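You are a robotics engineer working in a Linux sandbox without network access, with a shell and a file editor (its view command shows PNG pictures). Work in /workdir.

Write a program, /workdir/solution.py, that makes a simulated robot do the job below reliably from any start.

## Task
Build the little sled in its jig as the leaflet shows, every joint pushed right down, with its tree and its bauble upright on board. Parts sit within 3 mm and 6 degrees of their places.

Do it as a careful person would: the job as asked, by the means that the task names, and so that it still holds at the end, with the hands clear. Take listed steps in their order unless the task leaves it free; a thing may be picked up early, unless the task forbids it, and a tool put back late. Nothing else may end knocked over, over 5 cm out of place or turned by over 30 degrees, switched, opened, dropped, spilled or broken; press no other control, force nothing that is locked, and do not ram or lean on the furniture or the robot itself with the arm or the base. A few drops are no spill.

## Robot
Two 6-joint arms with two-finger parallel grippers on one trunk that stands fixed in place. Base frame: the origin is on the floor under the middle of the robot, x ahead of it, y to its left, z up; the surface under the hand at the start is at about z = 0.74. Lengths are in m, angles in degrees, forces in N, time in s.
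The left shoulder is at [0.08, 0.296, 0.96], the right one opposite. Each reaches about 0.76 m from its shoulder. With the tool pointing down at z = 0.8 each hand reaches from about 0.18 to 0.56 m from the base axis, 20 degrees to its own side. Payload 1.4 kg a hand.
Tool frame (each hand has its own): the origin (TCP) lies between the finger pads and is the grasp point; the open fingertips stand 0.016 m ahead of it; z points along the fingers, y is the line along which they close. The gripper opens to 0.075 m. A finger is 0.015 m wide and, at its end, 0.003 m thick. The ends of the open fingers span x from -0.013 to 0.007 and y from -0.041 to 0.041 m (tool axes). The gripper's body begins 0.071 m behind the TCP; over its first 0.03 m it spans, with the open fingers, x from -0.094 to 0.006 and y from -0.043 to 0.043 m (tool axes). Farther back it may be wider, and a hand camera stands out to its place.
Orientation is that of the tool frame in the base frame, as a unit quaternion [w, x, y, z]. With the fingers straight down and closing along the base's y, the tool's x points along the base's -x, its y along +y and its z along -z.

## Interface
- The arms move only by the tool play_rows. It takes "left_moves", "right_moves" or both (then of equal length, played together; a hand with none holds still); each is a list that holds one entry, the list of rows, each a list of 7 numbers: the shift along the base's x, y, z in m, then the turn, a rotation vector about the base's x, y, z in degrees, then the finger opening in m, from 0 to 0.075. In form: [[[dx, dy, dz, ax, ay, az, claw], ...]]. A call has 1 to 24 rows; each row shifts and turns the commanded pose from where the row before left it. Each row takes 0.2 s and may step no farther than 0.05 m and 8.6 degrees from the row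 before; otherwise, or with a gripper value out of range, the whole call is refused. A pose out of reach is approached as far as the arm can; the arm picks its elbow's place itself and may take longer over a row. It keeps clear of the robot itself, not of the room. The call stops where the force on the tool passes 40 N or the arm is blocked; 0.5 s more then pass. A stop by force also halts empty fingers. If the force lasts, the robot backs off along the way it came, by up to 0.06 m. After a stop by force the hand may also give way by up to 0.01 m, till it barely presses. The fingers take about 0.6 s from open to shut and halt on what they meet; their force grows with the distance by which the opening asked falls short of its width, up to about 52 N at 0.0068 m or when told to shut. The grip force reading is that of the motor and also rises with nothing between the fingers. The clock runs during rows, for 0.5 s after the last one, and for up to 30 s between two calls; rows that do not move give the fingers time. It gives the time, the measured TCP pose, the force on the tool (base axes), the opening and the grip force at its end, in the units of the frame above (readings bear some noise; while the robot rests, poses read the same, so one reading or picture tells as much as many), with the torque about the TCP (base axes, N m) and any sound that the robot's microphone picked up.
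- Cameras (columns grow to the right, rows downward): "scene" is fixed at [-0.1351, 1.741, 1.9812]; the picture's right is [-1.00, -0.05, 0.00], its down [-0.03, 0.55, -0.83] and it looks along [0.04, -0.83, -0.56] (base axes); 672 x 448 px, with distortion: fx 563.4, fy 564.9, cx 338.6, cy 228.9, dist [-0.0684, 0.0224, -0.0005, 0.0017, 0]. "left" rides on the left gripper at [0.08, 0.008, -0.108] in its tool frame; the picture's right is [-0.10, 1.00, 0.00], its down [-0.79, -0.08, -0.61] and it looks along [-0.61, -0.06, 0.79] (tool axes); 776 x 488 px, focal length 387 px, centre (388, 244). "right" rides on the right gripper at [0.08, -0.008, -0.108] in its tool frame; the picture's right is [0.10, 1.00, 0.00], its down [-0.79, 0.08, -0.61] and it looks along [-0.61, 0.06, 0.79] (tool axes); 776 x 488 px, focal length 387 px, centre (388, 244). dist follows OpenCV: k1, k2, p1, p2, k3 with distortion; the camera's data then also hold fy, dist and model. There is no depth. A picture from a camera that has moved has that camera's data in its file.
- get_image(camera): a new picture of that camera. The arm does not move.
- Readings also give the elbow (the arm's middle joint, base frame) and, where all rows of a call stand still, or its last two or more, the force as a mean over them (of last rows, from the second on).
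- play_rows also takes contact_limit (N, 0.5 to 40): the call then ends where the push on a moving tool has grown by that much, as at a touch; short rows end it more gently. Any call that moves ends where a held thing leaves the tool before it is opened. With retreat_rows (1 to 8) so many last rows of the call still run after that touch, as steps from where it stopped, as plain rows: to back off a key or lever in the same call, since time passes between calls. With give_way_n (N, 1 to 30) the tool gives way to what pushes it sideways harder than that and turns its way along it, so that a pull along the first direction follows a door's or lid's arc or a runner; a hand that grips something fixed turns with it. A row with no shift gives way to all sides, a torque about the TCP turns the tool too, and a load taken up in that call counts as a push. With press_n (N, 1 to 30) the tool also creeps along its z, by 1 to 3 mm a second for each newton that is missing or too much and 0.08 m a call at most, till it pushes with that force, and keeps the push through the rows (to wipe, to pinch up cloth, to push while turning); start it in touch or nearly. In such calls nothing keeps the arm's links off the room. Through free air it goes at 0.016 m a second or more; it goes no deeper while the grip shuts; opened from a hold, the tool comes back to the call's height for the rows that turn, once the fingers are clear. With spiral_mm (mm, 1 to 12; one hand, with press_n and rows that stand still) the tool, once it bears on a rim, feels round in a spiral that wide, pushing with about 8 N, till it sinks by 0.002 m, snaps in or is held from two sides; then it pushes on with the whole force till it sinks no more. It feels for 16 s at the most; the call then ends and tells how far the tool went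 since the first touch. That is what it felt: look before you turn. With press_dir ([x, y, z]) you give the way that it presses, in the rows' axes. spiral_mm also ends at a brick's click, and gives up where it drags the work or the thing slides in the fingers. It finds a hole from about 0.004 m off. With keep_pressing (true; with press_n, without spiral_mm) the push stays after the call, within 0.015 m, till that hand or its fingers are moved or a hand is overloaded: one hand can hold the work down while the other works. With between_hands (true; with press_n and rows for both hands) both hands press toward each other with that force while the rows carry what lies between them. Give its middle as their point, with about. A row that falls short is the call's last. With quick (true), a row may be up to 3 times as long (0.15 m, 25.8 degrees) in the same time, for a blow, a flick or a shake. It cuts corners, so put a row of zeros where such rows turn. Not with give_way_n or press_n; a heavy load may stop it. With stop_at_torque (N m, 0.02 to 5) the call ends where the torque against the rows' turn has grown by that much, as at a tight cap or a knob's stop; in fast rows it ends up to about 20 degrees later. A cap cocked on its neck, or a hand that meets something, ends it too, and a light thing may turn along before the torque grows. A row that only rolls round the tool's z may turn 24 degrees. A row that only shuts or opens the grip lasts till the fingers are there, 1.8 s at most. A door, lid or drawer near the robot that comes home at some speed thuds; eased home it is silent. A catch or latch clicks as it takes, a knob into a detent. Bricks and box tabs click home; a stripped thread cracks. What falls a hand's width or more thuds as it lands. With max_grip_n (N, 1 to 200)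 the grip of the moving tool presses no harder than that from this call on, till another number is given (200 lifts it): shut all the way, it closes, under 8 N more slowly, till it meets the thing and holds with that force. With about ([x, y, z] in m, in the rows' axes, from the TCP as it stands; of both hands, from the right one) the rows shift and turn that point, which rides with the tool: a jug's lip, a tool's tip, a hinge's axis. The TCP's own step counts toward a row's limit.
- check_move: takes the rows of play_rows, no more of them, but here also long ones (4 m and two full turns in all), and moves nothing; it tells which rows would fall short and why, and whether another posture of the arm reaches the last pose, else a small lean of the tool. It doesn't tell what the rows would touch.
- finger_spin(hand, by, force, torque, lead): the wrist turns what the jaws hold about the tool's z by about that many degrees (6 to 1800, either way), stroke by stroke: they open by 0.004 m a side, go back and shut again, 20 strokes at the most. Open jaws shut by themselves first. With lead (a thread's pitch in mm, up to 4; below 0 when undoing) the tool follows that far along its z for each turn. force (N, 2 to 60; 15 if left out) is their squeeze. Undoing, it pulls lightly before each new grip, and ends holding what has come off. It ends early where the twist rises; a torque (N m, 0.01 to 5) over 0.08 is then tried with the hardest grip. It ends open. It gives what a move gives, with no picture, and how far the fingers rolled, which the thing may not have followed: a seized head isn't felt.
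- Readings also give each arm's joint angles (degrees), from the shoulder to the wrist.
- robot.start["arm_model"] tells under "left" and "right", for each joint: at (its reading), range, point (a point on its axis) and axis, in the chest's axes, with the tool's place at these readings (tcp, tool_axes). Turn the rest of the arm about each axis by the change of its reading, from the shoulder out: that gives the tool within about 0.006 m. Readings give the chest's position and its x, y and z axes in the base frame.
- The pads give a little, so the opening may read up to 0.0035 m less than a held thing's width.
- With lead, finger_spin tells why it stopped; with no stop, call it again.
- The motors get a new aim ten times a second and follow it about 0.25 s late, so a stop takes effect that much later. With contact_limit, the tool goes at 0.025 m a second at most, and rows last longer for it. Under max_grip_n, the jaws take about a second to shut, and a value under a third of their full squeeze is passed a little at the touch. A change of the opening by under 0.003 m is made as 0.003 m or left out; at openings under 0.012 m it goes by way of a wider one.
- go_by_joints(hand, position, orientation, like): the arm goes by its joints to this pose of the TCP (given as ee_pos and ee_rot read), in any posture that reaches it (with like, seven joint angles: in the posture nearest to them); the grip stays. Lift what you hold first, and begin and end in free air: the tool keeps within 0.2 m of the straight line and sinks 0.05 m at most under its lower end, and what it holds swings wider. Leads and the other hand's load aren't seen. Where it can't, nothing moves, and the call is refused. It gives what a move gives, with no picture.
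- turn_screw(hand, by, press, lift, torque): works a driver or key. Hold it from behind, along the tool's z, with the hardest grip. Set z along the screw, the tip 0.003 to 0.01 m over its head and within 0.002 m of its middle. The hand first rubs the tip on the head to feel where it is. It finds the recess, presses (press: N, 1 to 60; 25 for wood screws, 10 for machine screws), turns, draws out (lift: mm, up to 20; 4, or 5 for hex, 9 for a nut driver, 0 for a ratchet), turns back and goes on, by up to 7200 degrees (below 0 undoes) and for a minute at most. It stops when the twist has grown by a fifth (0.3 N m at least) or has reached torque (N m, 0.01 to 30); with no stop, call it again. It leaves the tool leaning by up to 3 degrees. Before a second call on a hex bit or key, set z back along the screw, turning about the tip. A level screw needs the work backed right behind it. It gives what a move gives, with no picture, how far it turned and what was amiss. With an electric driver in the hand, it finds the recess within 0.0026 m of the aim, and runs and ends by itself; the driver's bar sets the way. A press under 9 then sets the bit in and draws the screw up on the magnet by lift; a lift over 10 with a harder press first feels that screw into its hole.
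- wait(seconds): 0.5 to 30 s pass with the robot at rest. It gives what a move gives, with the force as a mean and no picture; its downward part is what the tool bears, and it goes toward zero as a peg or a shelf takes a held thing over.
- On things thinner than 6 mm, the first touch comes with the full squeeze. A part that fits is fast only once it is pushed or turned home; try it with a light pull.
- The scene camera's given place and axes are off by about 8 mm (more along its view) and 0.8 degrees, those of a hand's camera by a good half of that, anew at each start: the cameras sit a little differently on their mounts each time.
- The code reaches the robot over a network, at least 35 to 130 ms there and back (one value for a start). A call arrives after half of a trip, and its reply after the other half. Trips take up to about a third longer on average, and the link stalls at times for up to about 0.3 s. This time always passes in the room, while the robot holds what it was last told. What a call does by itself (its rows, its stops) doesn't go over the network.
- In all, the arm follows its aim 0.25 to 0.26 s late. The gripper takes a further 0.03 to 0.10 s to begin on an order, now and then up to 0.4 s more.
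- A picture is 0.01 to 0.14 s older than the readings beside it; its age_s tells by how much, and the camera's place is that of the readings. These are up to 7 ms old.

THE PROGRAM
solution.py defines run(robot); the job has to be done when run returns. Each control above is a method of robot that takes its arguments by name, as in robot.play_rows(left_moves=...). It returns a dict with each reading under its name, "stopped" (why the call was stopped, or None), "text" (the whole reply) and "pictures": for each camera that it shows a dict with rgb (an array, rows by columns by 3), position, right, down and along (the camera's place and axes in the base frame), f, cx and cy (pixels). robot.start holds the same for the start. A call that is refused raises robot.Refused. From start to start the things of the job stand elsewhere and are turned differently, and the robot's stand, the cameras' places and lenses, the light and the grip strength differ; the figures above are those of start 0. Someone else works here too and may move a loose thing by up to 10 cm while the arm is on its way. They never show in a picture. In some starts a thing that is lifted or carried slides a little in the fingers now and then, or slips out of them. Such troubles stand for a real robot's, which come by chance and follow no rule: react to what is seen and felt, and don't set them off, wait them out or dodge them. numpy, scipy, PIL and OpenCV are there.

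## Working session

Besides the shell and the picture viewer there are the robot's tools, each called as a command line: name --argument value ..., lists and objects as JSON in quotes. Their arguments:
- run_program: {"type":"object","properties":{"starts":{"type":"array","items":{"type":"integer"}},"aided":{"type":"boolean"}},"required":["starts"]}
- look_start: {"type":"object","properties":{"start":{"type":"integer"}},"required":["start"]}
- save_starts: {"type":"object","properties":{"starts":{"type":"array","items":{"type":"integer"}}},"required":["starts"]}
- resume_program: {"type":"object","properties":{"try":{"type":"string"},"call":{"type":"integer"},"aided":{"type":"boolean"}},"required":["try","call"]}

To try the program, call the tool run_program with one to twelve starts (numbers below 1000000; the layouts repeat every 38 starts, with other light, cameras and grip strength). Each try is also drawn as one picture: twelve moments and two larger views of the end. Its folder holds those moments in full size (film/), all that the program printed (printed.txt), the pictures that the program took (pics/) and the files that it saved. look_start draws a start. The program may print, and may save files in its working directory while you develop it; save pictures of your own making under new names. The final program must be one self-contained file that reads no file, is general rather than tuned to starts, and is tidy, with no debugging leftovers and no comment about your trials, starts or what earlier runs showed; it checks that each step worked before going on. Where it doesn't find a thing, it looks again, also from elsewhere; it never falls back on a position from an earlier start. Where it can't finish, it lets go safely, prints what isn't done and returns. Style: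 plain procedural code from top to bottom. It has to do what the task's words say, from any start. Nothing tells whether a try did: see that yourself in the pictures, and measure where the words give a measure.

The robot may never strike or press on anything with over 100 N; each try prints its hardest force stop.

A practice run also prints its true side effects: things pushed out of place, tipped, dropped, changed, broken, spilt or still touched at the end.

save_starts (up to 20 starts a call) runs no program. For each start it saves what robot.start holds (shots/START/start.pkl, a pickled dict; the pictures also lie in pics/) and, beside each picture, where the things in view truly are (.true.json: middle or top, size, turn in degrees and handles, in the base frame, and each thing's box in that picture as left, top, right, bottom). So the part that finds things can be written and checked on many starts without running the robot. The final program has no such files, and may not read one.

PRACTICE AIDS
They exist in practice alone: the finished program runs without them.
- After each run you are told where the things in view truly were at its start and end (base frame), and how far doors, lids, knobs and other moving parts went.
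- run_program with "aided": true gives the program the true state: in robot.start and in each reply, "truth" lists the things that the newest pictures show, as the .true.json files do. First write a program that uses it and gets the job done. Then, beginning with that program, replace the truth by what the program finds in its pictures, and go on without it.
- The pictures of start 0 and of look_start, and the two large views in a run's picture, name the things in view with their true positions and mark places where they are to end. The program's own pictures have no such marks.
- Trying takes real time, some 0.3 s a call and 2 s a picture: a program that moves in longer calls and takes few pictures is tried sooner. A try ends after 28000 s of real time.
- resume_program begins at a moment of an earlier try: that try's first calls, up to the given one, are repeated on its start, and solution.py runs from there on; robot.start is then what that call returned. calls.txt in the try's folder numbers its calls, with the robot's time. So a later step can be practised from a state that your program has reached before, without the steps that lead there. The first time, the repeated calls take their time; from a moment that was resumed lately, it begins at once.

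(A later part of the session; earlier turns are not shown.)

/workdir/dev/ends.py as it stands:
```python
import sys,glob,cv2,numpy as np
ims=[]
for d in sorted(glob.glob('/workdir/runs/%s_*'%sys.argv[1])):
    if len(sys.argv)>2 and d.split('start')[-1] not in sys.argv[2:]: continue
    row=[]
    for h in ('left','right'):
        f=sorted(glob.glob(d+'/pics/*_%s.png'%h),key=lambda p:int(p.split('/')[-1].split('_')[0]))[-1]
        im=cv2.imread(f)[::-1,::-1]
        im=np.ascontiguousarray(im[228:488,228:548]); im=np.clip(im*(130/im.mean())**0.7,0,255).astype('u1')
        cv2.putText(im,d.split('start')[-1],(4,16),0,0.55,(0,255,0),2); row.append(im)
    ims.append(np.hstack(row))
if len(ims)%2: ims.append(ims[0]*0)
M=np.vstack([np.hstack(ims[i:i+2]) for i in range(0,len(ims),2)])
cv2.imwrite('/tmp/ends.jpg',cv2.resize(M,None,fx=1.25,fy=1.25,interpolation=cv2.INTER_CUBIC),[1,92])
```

run_program --starts '[2022,2023,2024,2025,2026,2027,2028,2029]' --aided false

```text
start 2022: the program ran to its end; ended at 978 s after 830 calls; force stops 0; side effects: none; picture: runs/089_start2022/film.png
truly, at the start (base frame, m): sled runner middle [0.387, 0.295, 0.778], turned -90.0 degrees; sled runner middle [0.387, 0.25, 0.778], turned -90.0 degrees; cross bearer middle [0.293, 0.214, 0.756], turned -174.0 degrees; cross bearer middle [0.335, 0.474, 0.756], turned 24.0 degrees; backrest middle [0.462, 0.377, 0.784], turned -90.0 degrees; narrow slat middle [0.286, 0.03, 0.756], turned -89.0 degrees; narrow slat middle [0.287, -0.09, 0.756], turned -89.0 degrees; wide slat middle [0.287, -0.03, 0.756], turned -89.0 degrees; tow bar middle [0.579, 0.15, 0.748], turned 63.0 degrees; small bauble middle [0.577, 0.079, 0.772], turned -85.0 degrees; mini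 yarn tree middle [0.44, -0.232, 0.777], turned 161.0 degrees; slat rest middle [0.287, -0.03, 0.746], turned -89.0 degrees; slotted rack middle [0.397, 0.335, 0.745], turned -90.0 degrees; ornament rack middle [0.472, -0.07, 0.748], turned -90.0 degrees; green mailer left inner wall middle [0.325, -0.326, 0.741], turned to -0.0 degrees (shut 90.0, open 0.0); clear dome middle [0.337, 0.63, 0.777], turned -90.0 degrees
truly, at the end (base frame, m): sled runner middle [0.407, 0.17, 0.782], turned -90.0 degrees; sled runner middle [0.407, 0.09, 0.782], turned -90.0 degrees; cross bearer middle [0.472, 0.13, 0.794], turned 90.0 degrees; cross bearer middle [0.367, 0.13, 0.794], turned -90.0 degrees; backrest middle [0.509, 0.13, 0.818], turned -90.0 degrees; narrow slat middle [0.419, 0.088, 0.804], turned -90.0 degrees; narrow slat middle [0.419, 0.172, 0.804], turned -90.0 degrees; wide slat middle [0.419, 0.13, 0.803], turned -90.0 degrees; tow bar middle [0.305, 0.13, 0.805], turned -90.0 degrees; small bauble middle [0.439, 0.13, 0.836], turned -116.0 degrees; mini yarn tree middle [0.391, 0.13, 0.834], turned 147.0 degrees; green mailer left outer wall middle [0.325, -0.395, 0.741], turned to -0.0 degrees (shut 90.0, open 0.0); green mailer left front ear middle [0.255, -0.413, 0.741], turned to -0.0 degrees (shut 90.0, open 0.0); green mailer left wall top middle [0.325, -0.36, 0.741], turned to -0.0 degrees (shut 90.0, open 0.0); green mailer left back ear middle [0.395, -0.413, 0.741], turned to 0.0 degrees (shut 90.0, open 0.0); green mailer left inner wall middle [0.325, -0.326, 0.741], turned to -0.0 degrees (shut 90.0, open 0.0)
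truly, parts that move: green mailer left inner wall turns from 90 (shut) to 0 (open) degrees: -0 at the start, -0 to -0 on the way, -0 at the end; green mailer left outer wall turns from 90 (shut) to 0 (open) degrees: -0 at the start, -0 to -0 on the way, -0 at the end; green mailer left wall top turns from 90 (shut) to 0 (open) degrees: -0 at the start, -0 to -0 on the way, -0 at the end; green mailer left back ear turns from 90 (shut) to 0 (open) degrees: 0 at the start, 0 to 0 on the way, 0 at the end; green mailer front wall turns from 90 (shut) to 0 (open) degrees: -0 at the start, -0 to -0 on the way, -0 at the end; green mailer left front ear turns from 90 (shut) to 0 (open) degrees: -0 at the start, -0 to -0 on the way, -0 at the end; green mailer left lid wing turns from 90 (shut) to 0 (open) degrees: 0 at the start, 0 to 0 on the way, 0 at the end; green mailer lid turns from 90 (shut) to 0 (open) degrees: -0 at the start, -0 to -0 on the way, -0 at the end
The sled is built.

start 2023: the program ran to its end; ended at 1396 s after 1027 calls; force stops 0; side effects: none; picture: runs/089_start2023/film.png
truly, at the start (base frame, m): sled runner middle [0.408, 0.253, 0.778], turned -94.0 degrees; sled runner middle [0.405, 0.208, 0.778], turned -94.0 degrees; cross bearer middle [0.293, 0.106, 0.756], turned 84.0 degrees; cross bearer middle [0.465, 0.166, 0.756], turned -178.0 degrees; backrest middle [0.488, 0.331, 0.784], turned -94.0 degrees; narrow slat middle [0.359, -0.034, 0.756], turned -86.0 degrees; narrow slat middle [0.369, -0.154, 0.756], turned -86.0 degrees; wide slat middle [0.364, -0.094, 0.756], turned -86.0 degrees; tow bar middle [0.532, -0.008, 0.748], turned -8.0 degrees; small bauble middle [0.574, -0.261, 0.758],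 turned -132.0 degrees; mini yarn tree middle [0.433, -0.272, 0.777], turned 157.0 degrees; clear dome middle [0.387, 0.58, 0.777], turned -90.0 degrees; slat rest middle [0.364, -0.094, 0.746], turned -86.0 degrees; ornament rack middle [0.514, -0.124, 0.748], turned -74.0 degrees; name board middle [0.537, 0.54, 0.763], turned -90.0 degrees; big bauble cap middle [0.527, 0.625, 0.756], turned -90.0 degrees
truly, at the end (base frame, m): sled runner middle [0.457, 0.12, 0.782], turned -90.0 degrees; sled runner middle [0.456, 0.04, 0.782], turned -90.0 degrees; cross bearer middle [0.417, 0.08, 0.794], turned 90.0 degrees; cross bearer middle [0.522, 0.08, 0.794], turned 90.0 degrees; backrest middle [0.559, 0.08, 0.818], turned -90.0 degrees; narrow slat middle [0.469, 0.038, 0.803], turned -90.0 degrees; narrow slat middle [0.47, 0.122, 0.803], turned -90.0 degrees; wide slat middle [0.469, 0.08, 0.803], turned -90.0 degrees; tow bar middle [0.354, 0.08, 0.805], turned 89.0 degrees; small bauble middle [0.489, 0.081, 0.835], turned -150.0 degrees; mini yarn tree middle [0.442, 0.08, 0.834], turned -112.0 degrees; green mailer left front ear middle [0.305, -0.463, 0.741], turned to -0.0 degrees (shut 90.0, open 0.0); green mailer left wall top middle [0.375, -0.41, 0.741], turned to -0.0 degrees (shut 90.0, open 0.0); green mailer left outer wall middle [0.375, -0.445, 0.741], turned to -0.0 degrees (shut 90.0, open 0.0); green mailer left inner wall middle [0.375, -0.376, 0.741], turned to -0.0 degrees (shut 90.0, open 0.0); clear dome middle [0.387, 0.58, 0.777], turned -90.0 degrees
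truly, parts that move: green mailer left front ear turns from 90 (shut) to 0 (open) degrees: -0 at the start, -0 to -0 on the way, -0 at the end; green mailer left wall top turns from 90 (shut) to 0 (open) degrees: -0 at the start, -0 to -0 on the way, -0 at the end; green mailer left outer wall turns from 90 (shut) to 0 (open) degrees: -0 at the start, -0 to -0 on the way, -0 at the end; green mailer left inner wall turns from 90 (shut) to 0 (open) degrees: -0 at the start, -0 to -0 on the way, -0 at the end; green mailer left back ear turns from 90 (shut) to 0 (open) degrees: 0 at the start, 0 to 0 on the way, 0 at the end; green mailer left lid wing turns from 90 (shut) to 0 (open) degrees: 0 at the start, 0 to 0 on the way, 0 at the end; green mailer front wall turns from 90 (shut) to 0 (open) degrees: -0 at the start, -0 to -0 on the way, -0 at the end
The sled is built.

start 2024: the program ran to its end; ended at 1117 s after 922 calls; force stops 0; side effects: none; picture: runs/089_start2024/film.png
truly, at the start (base frame, m): sled runner middle [0.416, 0.232, 0.778], turned -97.0 degrees; sled runner middle [0.411, 0.188, 0.778], turned -97.0 degrees; cross bearer middle [0.283, 0.325, 0.744], turned 94.0 degrees; cross bearer middle [0.421, 0.314, 0.76], turned -97.0 degrees; backrest middle [0.5, 0.305, 0.784], turned -97.0 degrees; narrow slat middle [0.332, -0.077, 0.756], turned -61.0 degrees; narrow slat middle [0.391, -0.182, 0.756], turned -61.0 degrees; wide slat middle [0.361, -0.129, 0.756], turned -61.0 degrees; tow bar middle [0.429, -0.3, 0.748], turned -177.0 degrees; small bauble middle [0.624, -0.009, 0.772], turned 28.0 degrees; mini yarn tree middle [0.614, -0.102, 0.777], turned 29.0 degrees; slat rest middle [0.361, -0.129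, 0.746], turned -61.0 degrees; ornament rack middle [0.522, -0.12, 0.748], turned -90.0 degrees; slotted rack middle [0.431, 0.271, 0.745], turned -97.0 degrees; green mailer left inner wall middle [0.375, -0.376, 0.741], turned to -0.0 degrees (shut 90.0, open 0.0); green mailer left wall top middle [0.375, -0.41, 0.741], turned to -0.0 degrees (shut 90.0, open 0.0)
truly, at the end (base frame, m): sled runner middle [0.456, 0.12, 0.782], turned -90.0 degrees; sled runner middle [0.456, 0.04, 0.782], turned -90.0 degrees; cross bearer middle [0.417, 0.08, 0.794], turned 90.0 degrees; cross bearer middle [0.522, 0.08, 0.794], turned 90.0 degrees; backrest middle [0.559, 0.08, 0.818], turned -90.0 degrees; narrow slat middle [0.469, 0.038, 0.804], turned -90.0 degrees; narrow slat middle [0.469, 0.122, 0.804], turned -90.0 degrees; wide slat middle [0.469, 0.08, 0.803], turned -90.0 degrees; tow bar middle [0.354, 0.08, 0.805], turned -90.0 degrees; small bauble middle [0.49, 0.08, 0.835], turned -2.0 degrees; mini yarn tree middle [0.441, 0.08, 0.834], turned 51.0 degrees; green mailer left front ear middle [0.305, -0.463, 0.741], turned to -0.0 degrees (shut 90.0, open 0.0); green mailer left wall top middle [0.375, -0.41, 0.741], turned to -0.0 degrees (shut 90.0, open 0.0); green mailer left outer wall middle [0.375, -0.445, 0.741], turned to -0.0 degrees (shut 90.0, open 0.0); green mailer left inner wall middle [0.375, -0.376, 0.741], turned to -0.0 degrees (shut 90.0, open 0.0); clear dome middle [0.387, 0.58, 0.777], turned -90.0 degrees
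truly, parts that move: green mailer left inner wall turns from 90 (shut) to 0 (open) degrees: -0 at the start, -0 to -0 on the way, -0 at the end; green mailer left wall top turns from 90 (shut) to 0 (open) degrees: -0 at the start, -0 to -0 on the way, -0 at the end; green mailer left outer wall turns from 90 (shut) to 0 (open) degrees: -0 at the start, -0 to -0 on the way, -0 at the end; green mailer left back ear turns from 90 (shut) to 0 (open) degrees: 0 at the start, 0 to 0 on the way, 0 at the end; green mailer left front ear turns from 90 (shut) to 0 (open) degrees: -0 at the start, -0 to -0 on the way, -0 at the end; green mailer left lid wing turns from 90 (shut) to 0 (open) degrees: 0 at the start, 0 to 0 on the way, 0 at the end; green mailer front wall turns from 90 (shut) to 0 (open) degrees: -0 at the start, -0 to -0 on the way, -0 at the end; green mailer back wall turns from 90 (shut) to 0 (open) degrees: -0 at the start, -0 to -0 on the way, -0 at the end
The sled is built.

start 2025: the program ran to its end; ended at 1111 s after 912 calls; force stops 0; side effects: none; picture: runs/089_start2025/film.png
truly, at the start (base frame, m): sled runner middle [0.398, 0.359, 0.778], turned -90.0 degrees; sled runner middle [0.398, 0.314, 0.778], turned -90.0 degrees; cross bearer middle [0.252, 0.269, 0.756], turned -176.0 degrees; cross bearer middle [0.393, 0.441, 0.76], turned -90.0 degrees; backrest middle [0.473, 0.441, 0.784], turned -90.0 degrees; narrow slat middle [0.292, 0.014, 0.756], turned -90.0 degrees; narrow slat middle [0.293, -0.106, 0.756], turned -90.0 degrees; wide slat middle [0.293, -0.046, 0.756], turned -90.0 degrees; tow bar middle [0.238, 0.117, 0.748], turned 160.0 degrees; small bauble middle [0.511, 0.065, 0.772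], turned -128.0 degrees; mini yarn tree middle [0.512, -0.115, 0.777], turned -104.0 degrees; green mailer left outer wall middle [0.325, -0.345, 0.741], turned to -0.0 degrees (shut 90.0, open 0.0); green mailer left front ear middle [0.255, -0.363, 0.741], turned to -0.0 degrees (shut 90.0, open 0.0); green mailer left wall top middle [0.325, -0.31, 0.741], turned to -0.0 degrees (shut 90.0, open 0.0); green mailer left back ear middle [0.395, -0.363, 0.741], turned to 0.0 degrees (shut 90.0, open 0.0); clear dome middle [0.337, 0.68, 0.777], turned -90.0 degrees
truly, at the end (base frame, m): sled runner middle [0.407, 0.221, 0.782], turned -90.0 degrees; sled runner middle [0.407, 0.14, 0.782], turned -90.0 degrees; cross bearer middle [0.472, 0.181, 0.795], turned 90.0 degrees; cross bearer middle [0.367, 0.181, 0.794], turned 90.0 degrees; backrest middle [0.509, 0.18, 0.818], turned -90.0 degrees; narrow slat middle [0.419, 0.139, 0.804], turned -90.0 degrees; narrow slat middle [0.419, 0.223, 0.803], turned -90.0 degrees; wide slat middle [0.419, 0.181, 0.804], turned -90.0 degrees; tow bar middle [0.305, 0.18, 0.805], turned 89.0 degrees; small bauble middle [0.439, 0.181, 0.836], turned -8.0 degrees; mini yarn tree middle [0.391, 0.181, 0.834], turned -95.0 degrees; green mailer middle [0.325, -0.48, 0.741], turned -90.0 degrees; green mailer left front ear middle [0.255, -0.363, 0.741], turned to -0.0 degrees (shut 90.0, open 0.0); green mailer left outer wall middle [0.325, -0.345, 0.741], turned to -0.0 degrees (shut 90.0, open 0.0); green mailer front wall middle [0.253, -0.48, 0.741], turned to -0.0 degrees (shut 90.0, open 0.0); slotted rack middle [0.408, 0.398, 0.745], turned -90.0 degrees
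truly, parts that move: green mailer left outer wall turns from 90 (shut) to 0 (open) degrees: -0 at the start, -0 to -0 on the way, -0 at the end; green mailer left front ear turns from 90 (shut) to 0 (open) degrees: -0 at the start, -0 to -0 on the way, -0 at the end; green mailer left wall top turns from 90 (shut) to 0 (open) degrees: -0 at the start, -0 to -0 on the way, -0 at the end; green mailer left back ear turns from 90 (shut) to 0 (open) degrees: 0 at the start, 0 to 0 on the way, 0 at the end; green mailer left inner wall turns from 90 (shut) to 0 (open) degrees: -0 at the start, -0 to -0 on the way, -0 at the end; green mailer front wall turns from 90 (shut) to 0 (open) degrees: -0 at the start, -0 to -0 on the way, -0 at the end; green mailer left lid wing turns from 90 (shut) to 0 (open) degrees: 0 at the start, 0 to 0 on the way, 0 at the end; green mailer back wall turns from 90 (shut) to 0 (open) degrees: -0 at the start, -0 to -0 on the way, -0 at the end
The sled is built.

start 2026: the program ran to its end; ended at 1008 s after 899 calls; force stops 0; side effects: none; picture: runs/089_start2026/film.png
truly, at the start (base frame, m): sled runner middle [0.487, 0.234, 0.778], turned -100.0 degrees; sled runner middle [0.48, 0.19, 0.778], turned -100.0 degrees; cross bearer middle [0.39, 0.419, 0.756], turned 179.0 degrees; cross bearer middle [0.497, 0.316, 0.76], turned -100.0 degrees; backrest middle [0.575, 0.302, 0.784], turned -100.0 degrees; narrow slat middle [0.383, -0.096, 0.756], turned -73.0 degrees; narrow slat middle [0.418, -0.211, 0.756], turned -73.0 degrees; wide slat middle [0.4, -0.154, 0.756], turned -73.0 degrees; tow bar middle [0.674, 0.069, 0.748], turned 68.0 degrees; small bauble middle [0.648, -0.066, 0.772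], turned -44.0 degrees; mini yarn tree middle [0.656, -0.212, 0.777], turned 154.0 degrees; slotted rack middle [0.504, 0.272, 0.745], turned -100.0 degrees; green mailer left front ear middle [0.355, -0.463, 0.741], turned to -0.0 degrees (shut 90.0, open 0.0); green mailer left wall top middle [0.425, -0.41, 0.741], turned to -0.0 degrees (shut 90.0, open 0.0); green mailer left outer wall middle [0.425, -0.445, 0.741], turned to -0.0 degrees (shut 90.0, open 0.0); green mailer left inner wall middle [0.425, -0.376, 0.741], turned to -0.0 degrees (shut 90.0, open 0.0)
truly, at the end (base frame, m): sled runner middle [0.507, 0.12, 0.782], turned -90.0 degrees; sled runner middle [0.507, 0.04, 0.782], turned -90.0 degrees; cross bearer middle [0.467, 0.08, 0.794], turned 90.0 degrees; cross bearer middle [0.572, 0.08, 0.794], turned -90.0 degrees; backrest middle [0.608, 0.08, 0.818], turned -90.0 degrees; narrow slat middle [0.52, 0.038, 0.804], turned -90.0 degrees; narrow slat middle [0.52, 0.122, 0.804], turned -90.0 degrees; wide slat middle [0.52, 0.08, 0.803], turned -90.0 degrees; tow bar middle [0.404, 0.079, 0.805], turned 90.0 degrees; small bauble middle [0.54, 0.08, 0.835], turned -45.0 degrees; mini yarn tree middle [0.491, 0.079, 0.834], turned -180.0 degrees; green mailer left front ear middle [0.355, -0.463, 0.741], turned to -0.0 degrees (shut 90.0, open 0.0); green mailer left wall top middle [0.425, -0.41, 0.741], turned to -0.0 degrees (shut 90.0, open 0.0); green mailer left outer wall middle [0.425, -0.445, 0.741], turned to -0.0 degrees (shut 90.0, open 0.0); green mailer left inner wall middle [0.425, -0.376, 0.741], turned to -0.0 degrees (shut 90.0, open 0.0); clear dome middle [0.437, 0.58, 0.777], turned -90.0 degrees
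truly, parts that move: green mailer left front ear turns from 90 (shut) to 0 (open) degrees: -0 at the start, -0 to -0 on the way, -0 at the end; green mailer left wall top turns from 90 (shut) to 0 (open) degrees: -0 at the start, -0 to -0 on the way, -0 at the end; green mailer left outer wall turns from 90 (shut) to 0 (open) degrees: -0 at the start, -0 to -0 on the way, -0 at the end; green mailer left inner wall turns from 90 (shut) to 0 (open) degrees: -0 at the start, -0 to -0 on the way, -0 at the end; green mailer front wall turns from 90 (shut) to 0 (open) degrees: -0 at the start, -0 to -0 on the way, -0 at the end; green mailer left back ear turns from 90 (shut) to 0 (open) degrees: 0 at the start, 0 to 0 on the way, 0 at the end; green mailer left lid wing turns from 90 (shut) to 0 (open) degrees: 0 at the start, 0 to 0 on the way, 0 at the end
The sled is built.

start 2027: the program ran to its end; ended at 1109 s after 848 calls; force stops 0; side effects: none; picture: runs/089_start2027/film.png
truly, at the start (base frame, m): sled runner middle [0.399, 0.272, 0.778], turned -91.0 degrees; sled runner middle [0.398, 0.227, 0.778], turned -91.0 degrees; cross bearer middle [0.458, 0.447, 0.756], turned 3.0 degrees; cross bearer middle [0.396, 0.354, 0.76], turned -91.0 degrees; backrest middle [0.476, 0.352, 0.784], turned -91.0 degrees; narrow slat middle [0.316, -0.009, 0.756], turned -96.0 degrees; narrow slat middle [0.303, -0.128, 0.756], turned -96.0 degrees; wide slat middle [0.309, -0.068, 0.756], turned -96.0 degrees; tow bar middle [0.563, -0.131, 0.748], turned 77.0 degrees; small bauble middle [0.602, -0.009, 0.758], turned -1.0 degrees; mini yarn tree middle [0.492, -0.185, 0.777], turned -161.0 degrees; green mailer left outer wall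 middle [0.325, -0.395, 0.741], turned to -0.0 degrees (shut 90.0, open 0.0); green mailer left front ear middle [0.255, -0.413, 0.741], turned to -0.0 degrees (shut 90.0, open 0.0); green mailer left wall top middle [0.325, -0.36, 0.741], turned to -0.0 degrees (shut 90.0, open 0.0); green mailer left inner wall middle [0.325, -0.326, 0.741], turned to -0.0 degrees (shut 90.0, open 0.0); slotted rack middle [0.41, 0.311, 0.745], turned -91.0 degrees
truly, at the end (base frame, m): sled runner middle [0.407, 0.17, 0.782], turned -90.0 degrees; sled runner middle [0.407, 0.09, 0.782], turned -90.0 degrees; cross bearer middle [0.367, 0.13, 0.794], turned -90.0 degrees; cross bearer middle [0.472, 0.13, 0.794], turned 90.0 degrees; backrest middle [0.509, 0.13, 0.818], turned -90.0 degrees; narrow slat middle [0.419, 0.088, 0.804], turned -90.0 degrees; narrow slat middle [0.42, 0.172, 0.804], turned -90.0 degrees; wide slat middle [0.42, 0.13, 0.803], turned -90.0 degrees; tow bar middle [0.304, 0.13, 0.804], turned 89.0 degrees; small bauble middle [0.44, 0.13, 0.835], turned -109.0 degrees; mini yarn tree middle [0.392, 0.13, 0.834], turned -100.0 degrees; green mailer left outer wall middle [0.325, -0.395, 0.741], turned to -0.0 degrees (shut 90.0, open 0.0); green mailer left front ear middle [0.255, -0.413, 0.741], turned to -0.0 degrees (shut 90.0, open 0.0); green mailer left wall top middle [0.325, -0.36, 0.741], turned to -0.0 degrees (shut 90.0, open 0.0); green mailer left back ear middle [0.395, -0.413, 0.741], turned to 0.0 degrees (shut 90.0, open 0.0); green mailer left inner wall middle [0.325, -0.326, 0.741], turned to -0.0 degrees (shut 90.0, open 0.0)
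truly, parts that move: green mailer left outer wall turns from 90 (shut) to 0 (open) degrees: -0 at the start, -0 to -0 on the way, -0 at the end; green mailer left front ear turns from 90 (shut) to 0 (open) degrees: -0 at the start, -0 to -0 on the way, -0 at the end; green mailer left wall top turns from 90 (shut) to 0 (open) degrees: -0 at the start, -0 to -0 on the way, -0 at the end; green mailer left inner wall turns from 90 (shut) to 0 (open) degrees: -0 at the start, -0 to -0 on the way, -0 at the end; green mailer left back ear turns from 90 (shut) to 0 (open) degrees: 0 at the start, 0 to 0 on the way, 0 at the end; green mailer left lid wing turns from 90 (shut) to 0 (open) degrees: 0 at the start, 0 to 0 on the way, 0 at the end; green mailer back wall turns from 90 (shut) to 0 (open) degrees: -0 at the start, -0 to -0 on the way, -0 at the end; green mailer lid turns from 90 (shut) to 0 (open) degrees: -0 at the start, -0 to -0 on the way, -0 at the end
The sled is built.

start 2028: the program ran to its end; ended at 1247 s after 1000 calls; force stops 0; side effects: none; picture: runs/089_start2028/film.png
truly, at the start (base frame, m): sled runner middle [0.555, 0.232, 0.778], turned -87.0 degrees; sled runner middle [0.557, 0.187, 0.778], turned -87.0 degrees; cross bearer middle [0.365, 0.303, 0.756], turned 104.0 degrees; cross bearer middle [0.39, 0.111, 0.756], turned -158.0 degrees; backrest middle [0.626, 0.318, 0.784], turned -87.0 degrees; narrow slat middle [0.425, -0.08, 0.756], turned -86.0 degrees; narrow slat middle [0.434, -0.2, 0.756], turned -86.0 degrees; wide slat middle [0.429, -0.14, 0.756], turned -86.0 degrees; tow bar middle [0.691, -0.187, 0.748], turned 94.0 degrees; small bauble middle [0.623, 0.002, 0.786], turned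 16.0 degrees; mini yarn tree middle [0.517, -0.267, 0.777], turned -15.0 degrees; slat rest middle [0.429, -0.14, 0.746], turned -86.0 degrees; clear dome middle [0.487, 0.58, 0.777], turned -90.0 degrees; ornament rack middle [0.617, -0.076, 0.748], turned -101.0 degrees; green mailer left inner wall middle [0.475, -0.376, 0.741], turned to -0.0 degrees (shut 90.0, open 0.0); green mailer left wall top middle [0.475, -0.41, 0.741], turned to -0.0 degrees (shut 90.0, open 0.0)
truly, at the end (base frame, m): sled runner middle [0.556, 0.12, 0.782], turned -90.0 degrees; sled runner middle [0.556, 0.04, 0.782], turned -90.0 degrees; cross bearer middle [0.517, 0.08, 0.794], turned 90.0 degrees; cross bearer middle [0.622, 0.08, 0.794], turned -90.0 degrees; backrest middle [0.658, 0.08, 0.818], turned -90.0 degrees; narrow slat middle [0.569, 0.038, 0.803], turned -90.0 degrees; narrow slat middle [0.569, 0.122, 0.803], turned -90.0 degrees; wide slat middle [0.569, 0.08, 0.803], turned -90.0 degrees; tow bar middle [0.454, 0.08, 0.805], turned 90.0 degrees; small bauble middle [0.589, 0.08, 0.835], turned -15.0 degrees; mini yarn tree middle [0.541, 0.08, 0.834], turned 76.0 degrees; green mailer left front ear middle [0.405, -0.463, 0.741], turned to -0.0 degrees (shut 90.0, open 0.0); green mailer left wall top middle [0.475, -0.41, 0.741], turned to -0.0 degrees (shut 90.0, open 0.0); green mailer left outer wall middle [0.475, -0.445, 0.741], turned to -0.0 degrees (shut 90.0, open 0.0); green mailer left inner wall middle [0.475, -0.376, 0.741], turned to -0.0 degrees (shut 90.0, open 0.0); green mailer front wall middle [0.403, -0.58, 0.741], turned to -0.0 degrees (shut 90.0, open 0.0)
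truly, parts that move: green mailer left inner wall turns from 90 (shut) to 0 (open) degrees: -0 at the start, -0 to -0 on the way, -0 at the end; green mailer left wall top turns from 90 (shut) to 0 (open) degrees: -0 at the start, -0 to -0 on the way, -0 at the end; green mailer left front ear turns from 90 (shut) to 0 (open) degrees: -0 at the start, -0 to -0 on the way, -0 at the end; green mailer left outer wall turns from 90 (shut) to 0 (open) degrees: -0 at the start, -0 to -0 on the way, -0 at the end; green mailer front wall turns from 90 (shut) to 0 (open) degrees: -0 at the start, -0 to -0 on the way, -0 at the end; green mailer left back ear turns from 90 (shut) to 0 (open) degrees: 0 at the start, 0 to 0 on the way, 0 at the end; green mailer left lid wing turns from 90 (shut) to 0 (open) degrees: 0 at the start, 0 to 0 on the way, 0 at the end
The sled is built.

start 2029: the program ran to its end; ended at 1127 s after 933 calls; force stops 0; side effects: none; picture: runs/089_start2029/film.png
truly, at the start (base frame, m): sled runner middle [0.453, 0.227, 0.778], turned -89.0 degrees; sled runner middle [0.453, 0.182, 0.778], turned -89.0 degrees; cross bearer middle [0.274, 0.319, 0.756], turned -101.0 degrees; cross bearer middle [0.619, 0.334, 0.756], turned -64.0 degrees; backrest middle [0.527, 0.309, 0.784], turned -89.0 degrees; narrow slat middle [0.362, -0.076, 0.756], turned -82.0 degrees; narrow slat middle [0.379, -0.195, 0.756], turned -82.0 degrees; wide slat middle [0.371, -0.135, 0.756], turned -82.0 degrees; tow bar middle [0.628, -0.251, 0.748], turned 50.0 degrees; small bauble middle [0.612, -0.097, 0.772], turned -132.0 degrees; mini yarn tree middle [0.411, -0.273, 0.777], turned 3.0 degrees; green mailer left front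 ear middle [0.305, -0.463, 0.741], turned to -0.0 degrees (shut 90.0, open 0.0); green mailer left outer wall middle [0.375, -0.445, 0.741], turned to -0.0 degrees (shut 90.0, open 0.0); green mailer left wall top middle [0.375, -0.41, 0.741], turned to -0.0 degrees (shut 90.0, open 0.0); clear dome middle [0.387, 0.58, 0.777], turned -90.0 degrees; green mailer left inner wall middle [0.375, -0.376, 0.741], turned to -0.0 degrees (shut 90.0, open 0.0)
truly, at the end (base frame, m): sled runner middle [0.457, 0.121, 0.782], turned -90.0 degrees; sled runner middle [0.457, 0.041, 0.782], turned -90.0 degrees; cross bearer middle [0.417, 0.081, 0.794], turned 90.0 degrees; cross bearer middle [0.522, 0.081, 0.794], turned -90.0 degrees; backrest middle [0.559, 0.081, 0.818], turned -90.0 degrees; narrow slat middle [0.47, 0.039, 0.804], turned -90.0 degrees; narrow slat middle [0.47, 0.123, 0.804], turned -90.0 degrees; wide slat middle [0.47, 0.081, 0.803], turned -90.0 degrees; tow bar middle [0.354, 0.08, 0.804], turned 90.0 degrees; small bauble middle [0.49, 0.081, 0.836], turned 179.0 degrees; mini yarn tree middle [0.442, 0.081, 0.834], turned -20.0 degrees; green mailer left front ear middle [0.305, -0.463, 0.741], turned to -0.0 degrees (shut 90.0, open 0.0); green mailer left wall top middle [0.375, -0.41, 0.741], turned to -0.0 degrees (shut 90.0, open 0.0); green mailer left outer wall middle [0.375, -0.445, 0.741], turned to -0.0 degrees (shut 90.0, open 0.0); green mailer left inner wall middle [0.375, -0.376, 0.741], turned to -0.0 degrees (shut 90.0, open 0.0); clear dome middle [0.387, 0.58, 0.777], turned -90.0 degrees
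truly, parts that move: green mailer left front ear turns from 90 (shut) to 0 (open) degrees: -0 at the start, -0 to -0 on the way, -0 at the end; green mailer left outer wall turns from 90 (shut) to 0 (open) degrees: -0 at the start, -0 to -0 on the way, -0 at the end; green mailer left wall top turns from 90 (shut) to 0 (open) degrees: -0 at the start, -0 to -0 on the way, -0 at the end; green mailer left inner wall turns from 90 (shut) to 0 (open) degrees: -0 at the start, -0 to -0 on the way, -0 at the end; green mailer front wall turns from 90 (shut) to 0 (open) degrees: -0 at the start, -0 to -0 on the way, -0 at the end; green mailer left back ear turns from 90 (shut) to 0 (open) degrees: 0 at the start, 0 to 0 on the way, 0 at the end; green mailer left lid wing turns from 90 (shut) to 0 (open) degrees: 0 at the start, 0 to 0 on the way, 0 at the end
The sled is built.
```

```bash
cd /workdir && python3 dev/ends.py 089; grep -il "thud\|left the tool\|slipp" runs/089_*/calls.txt; head -5 runs/089_start2022/calls.txt; cat runs/089_*/printed.txt
```

```text
1 0.3 s get_image
2 0.4 s get_image
3 1.6 s play_rows
4 3.7 s play_rows
5 4.9 s play_rows
The sled is built.
The sled is built.
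The sled is built.
The sled is built.
The sled is built.
The sled is built.
The sled is built.
The sled is built.
```

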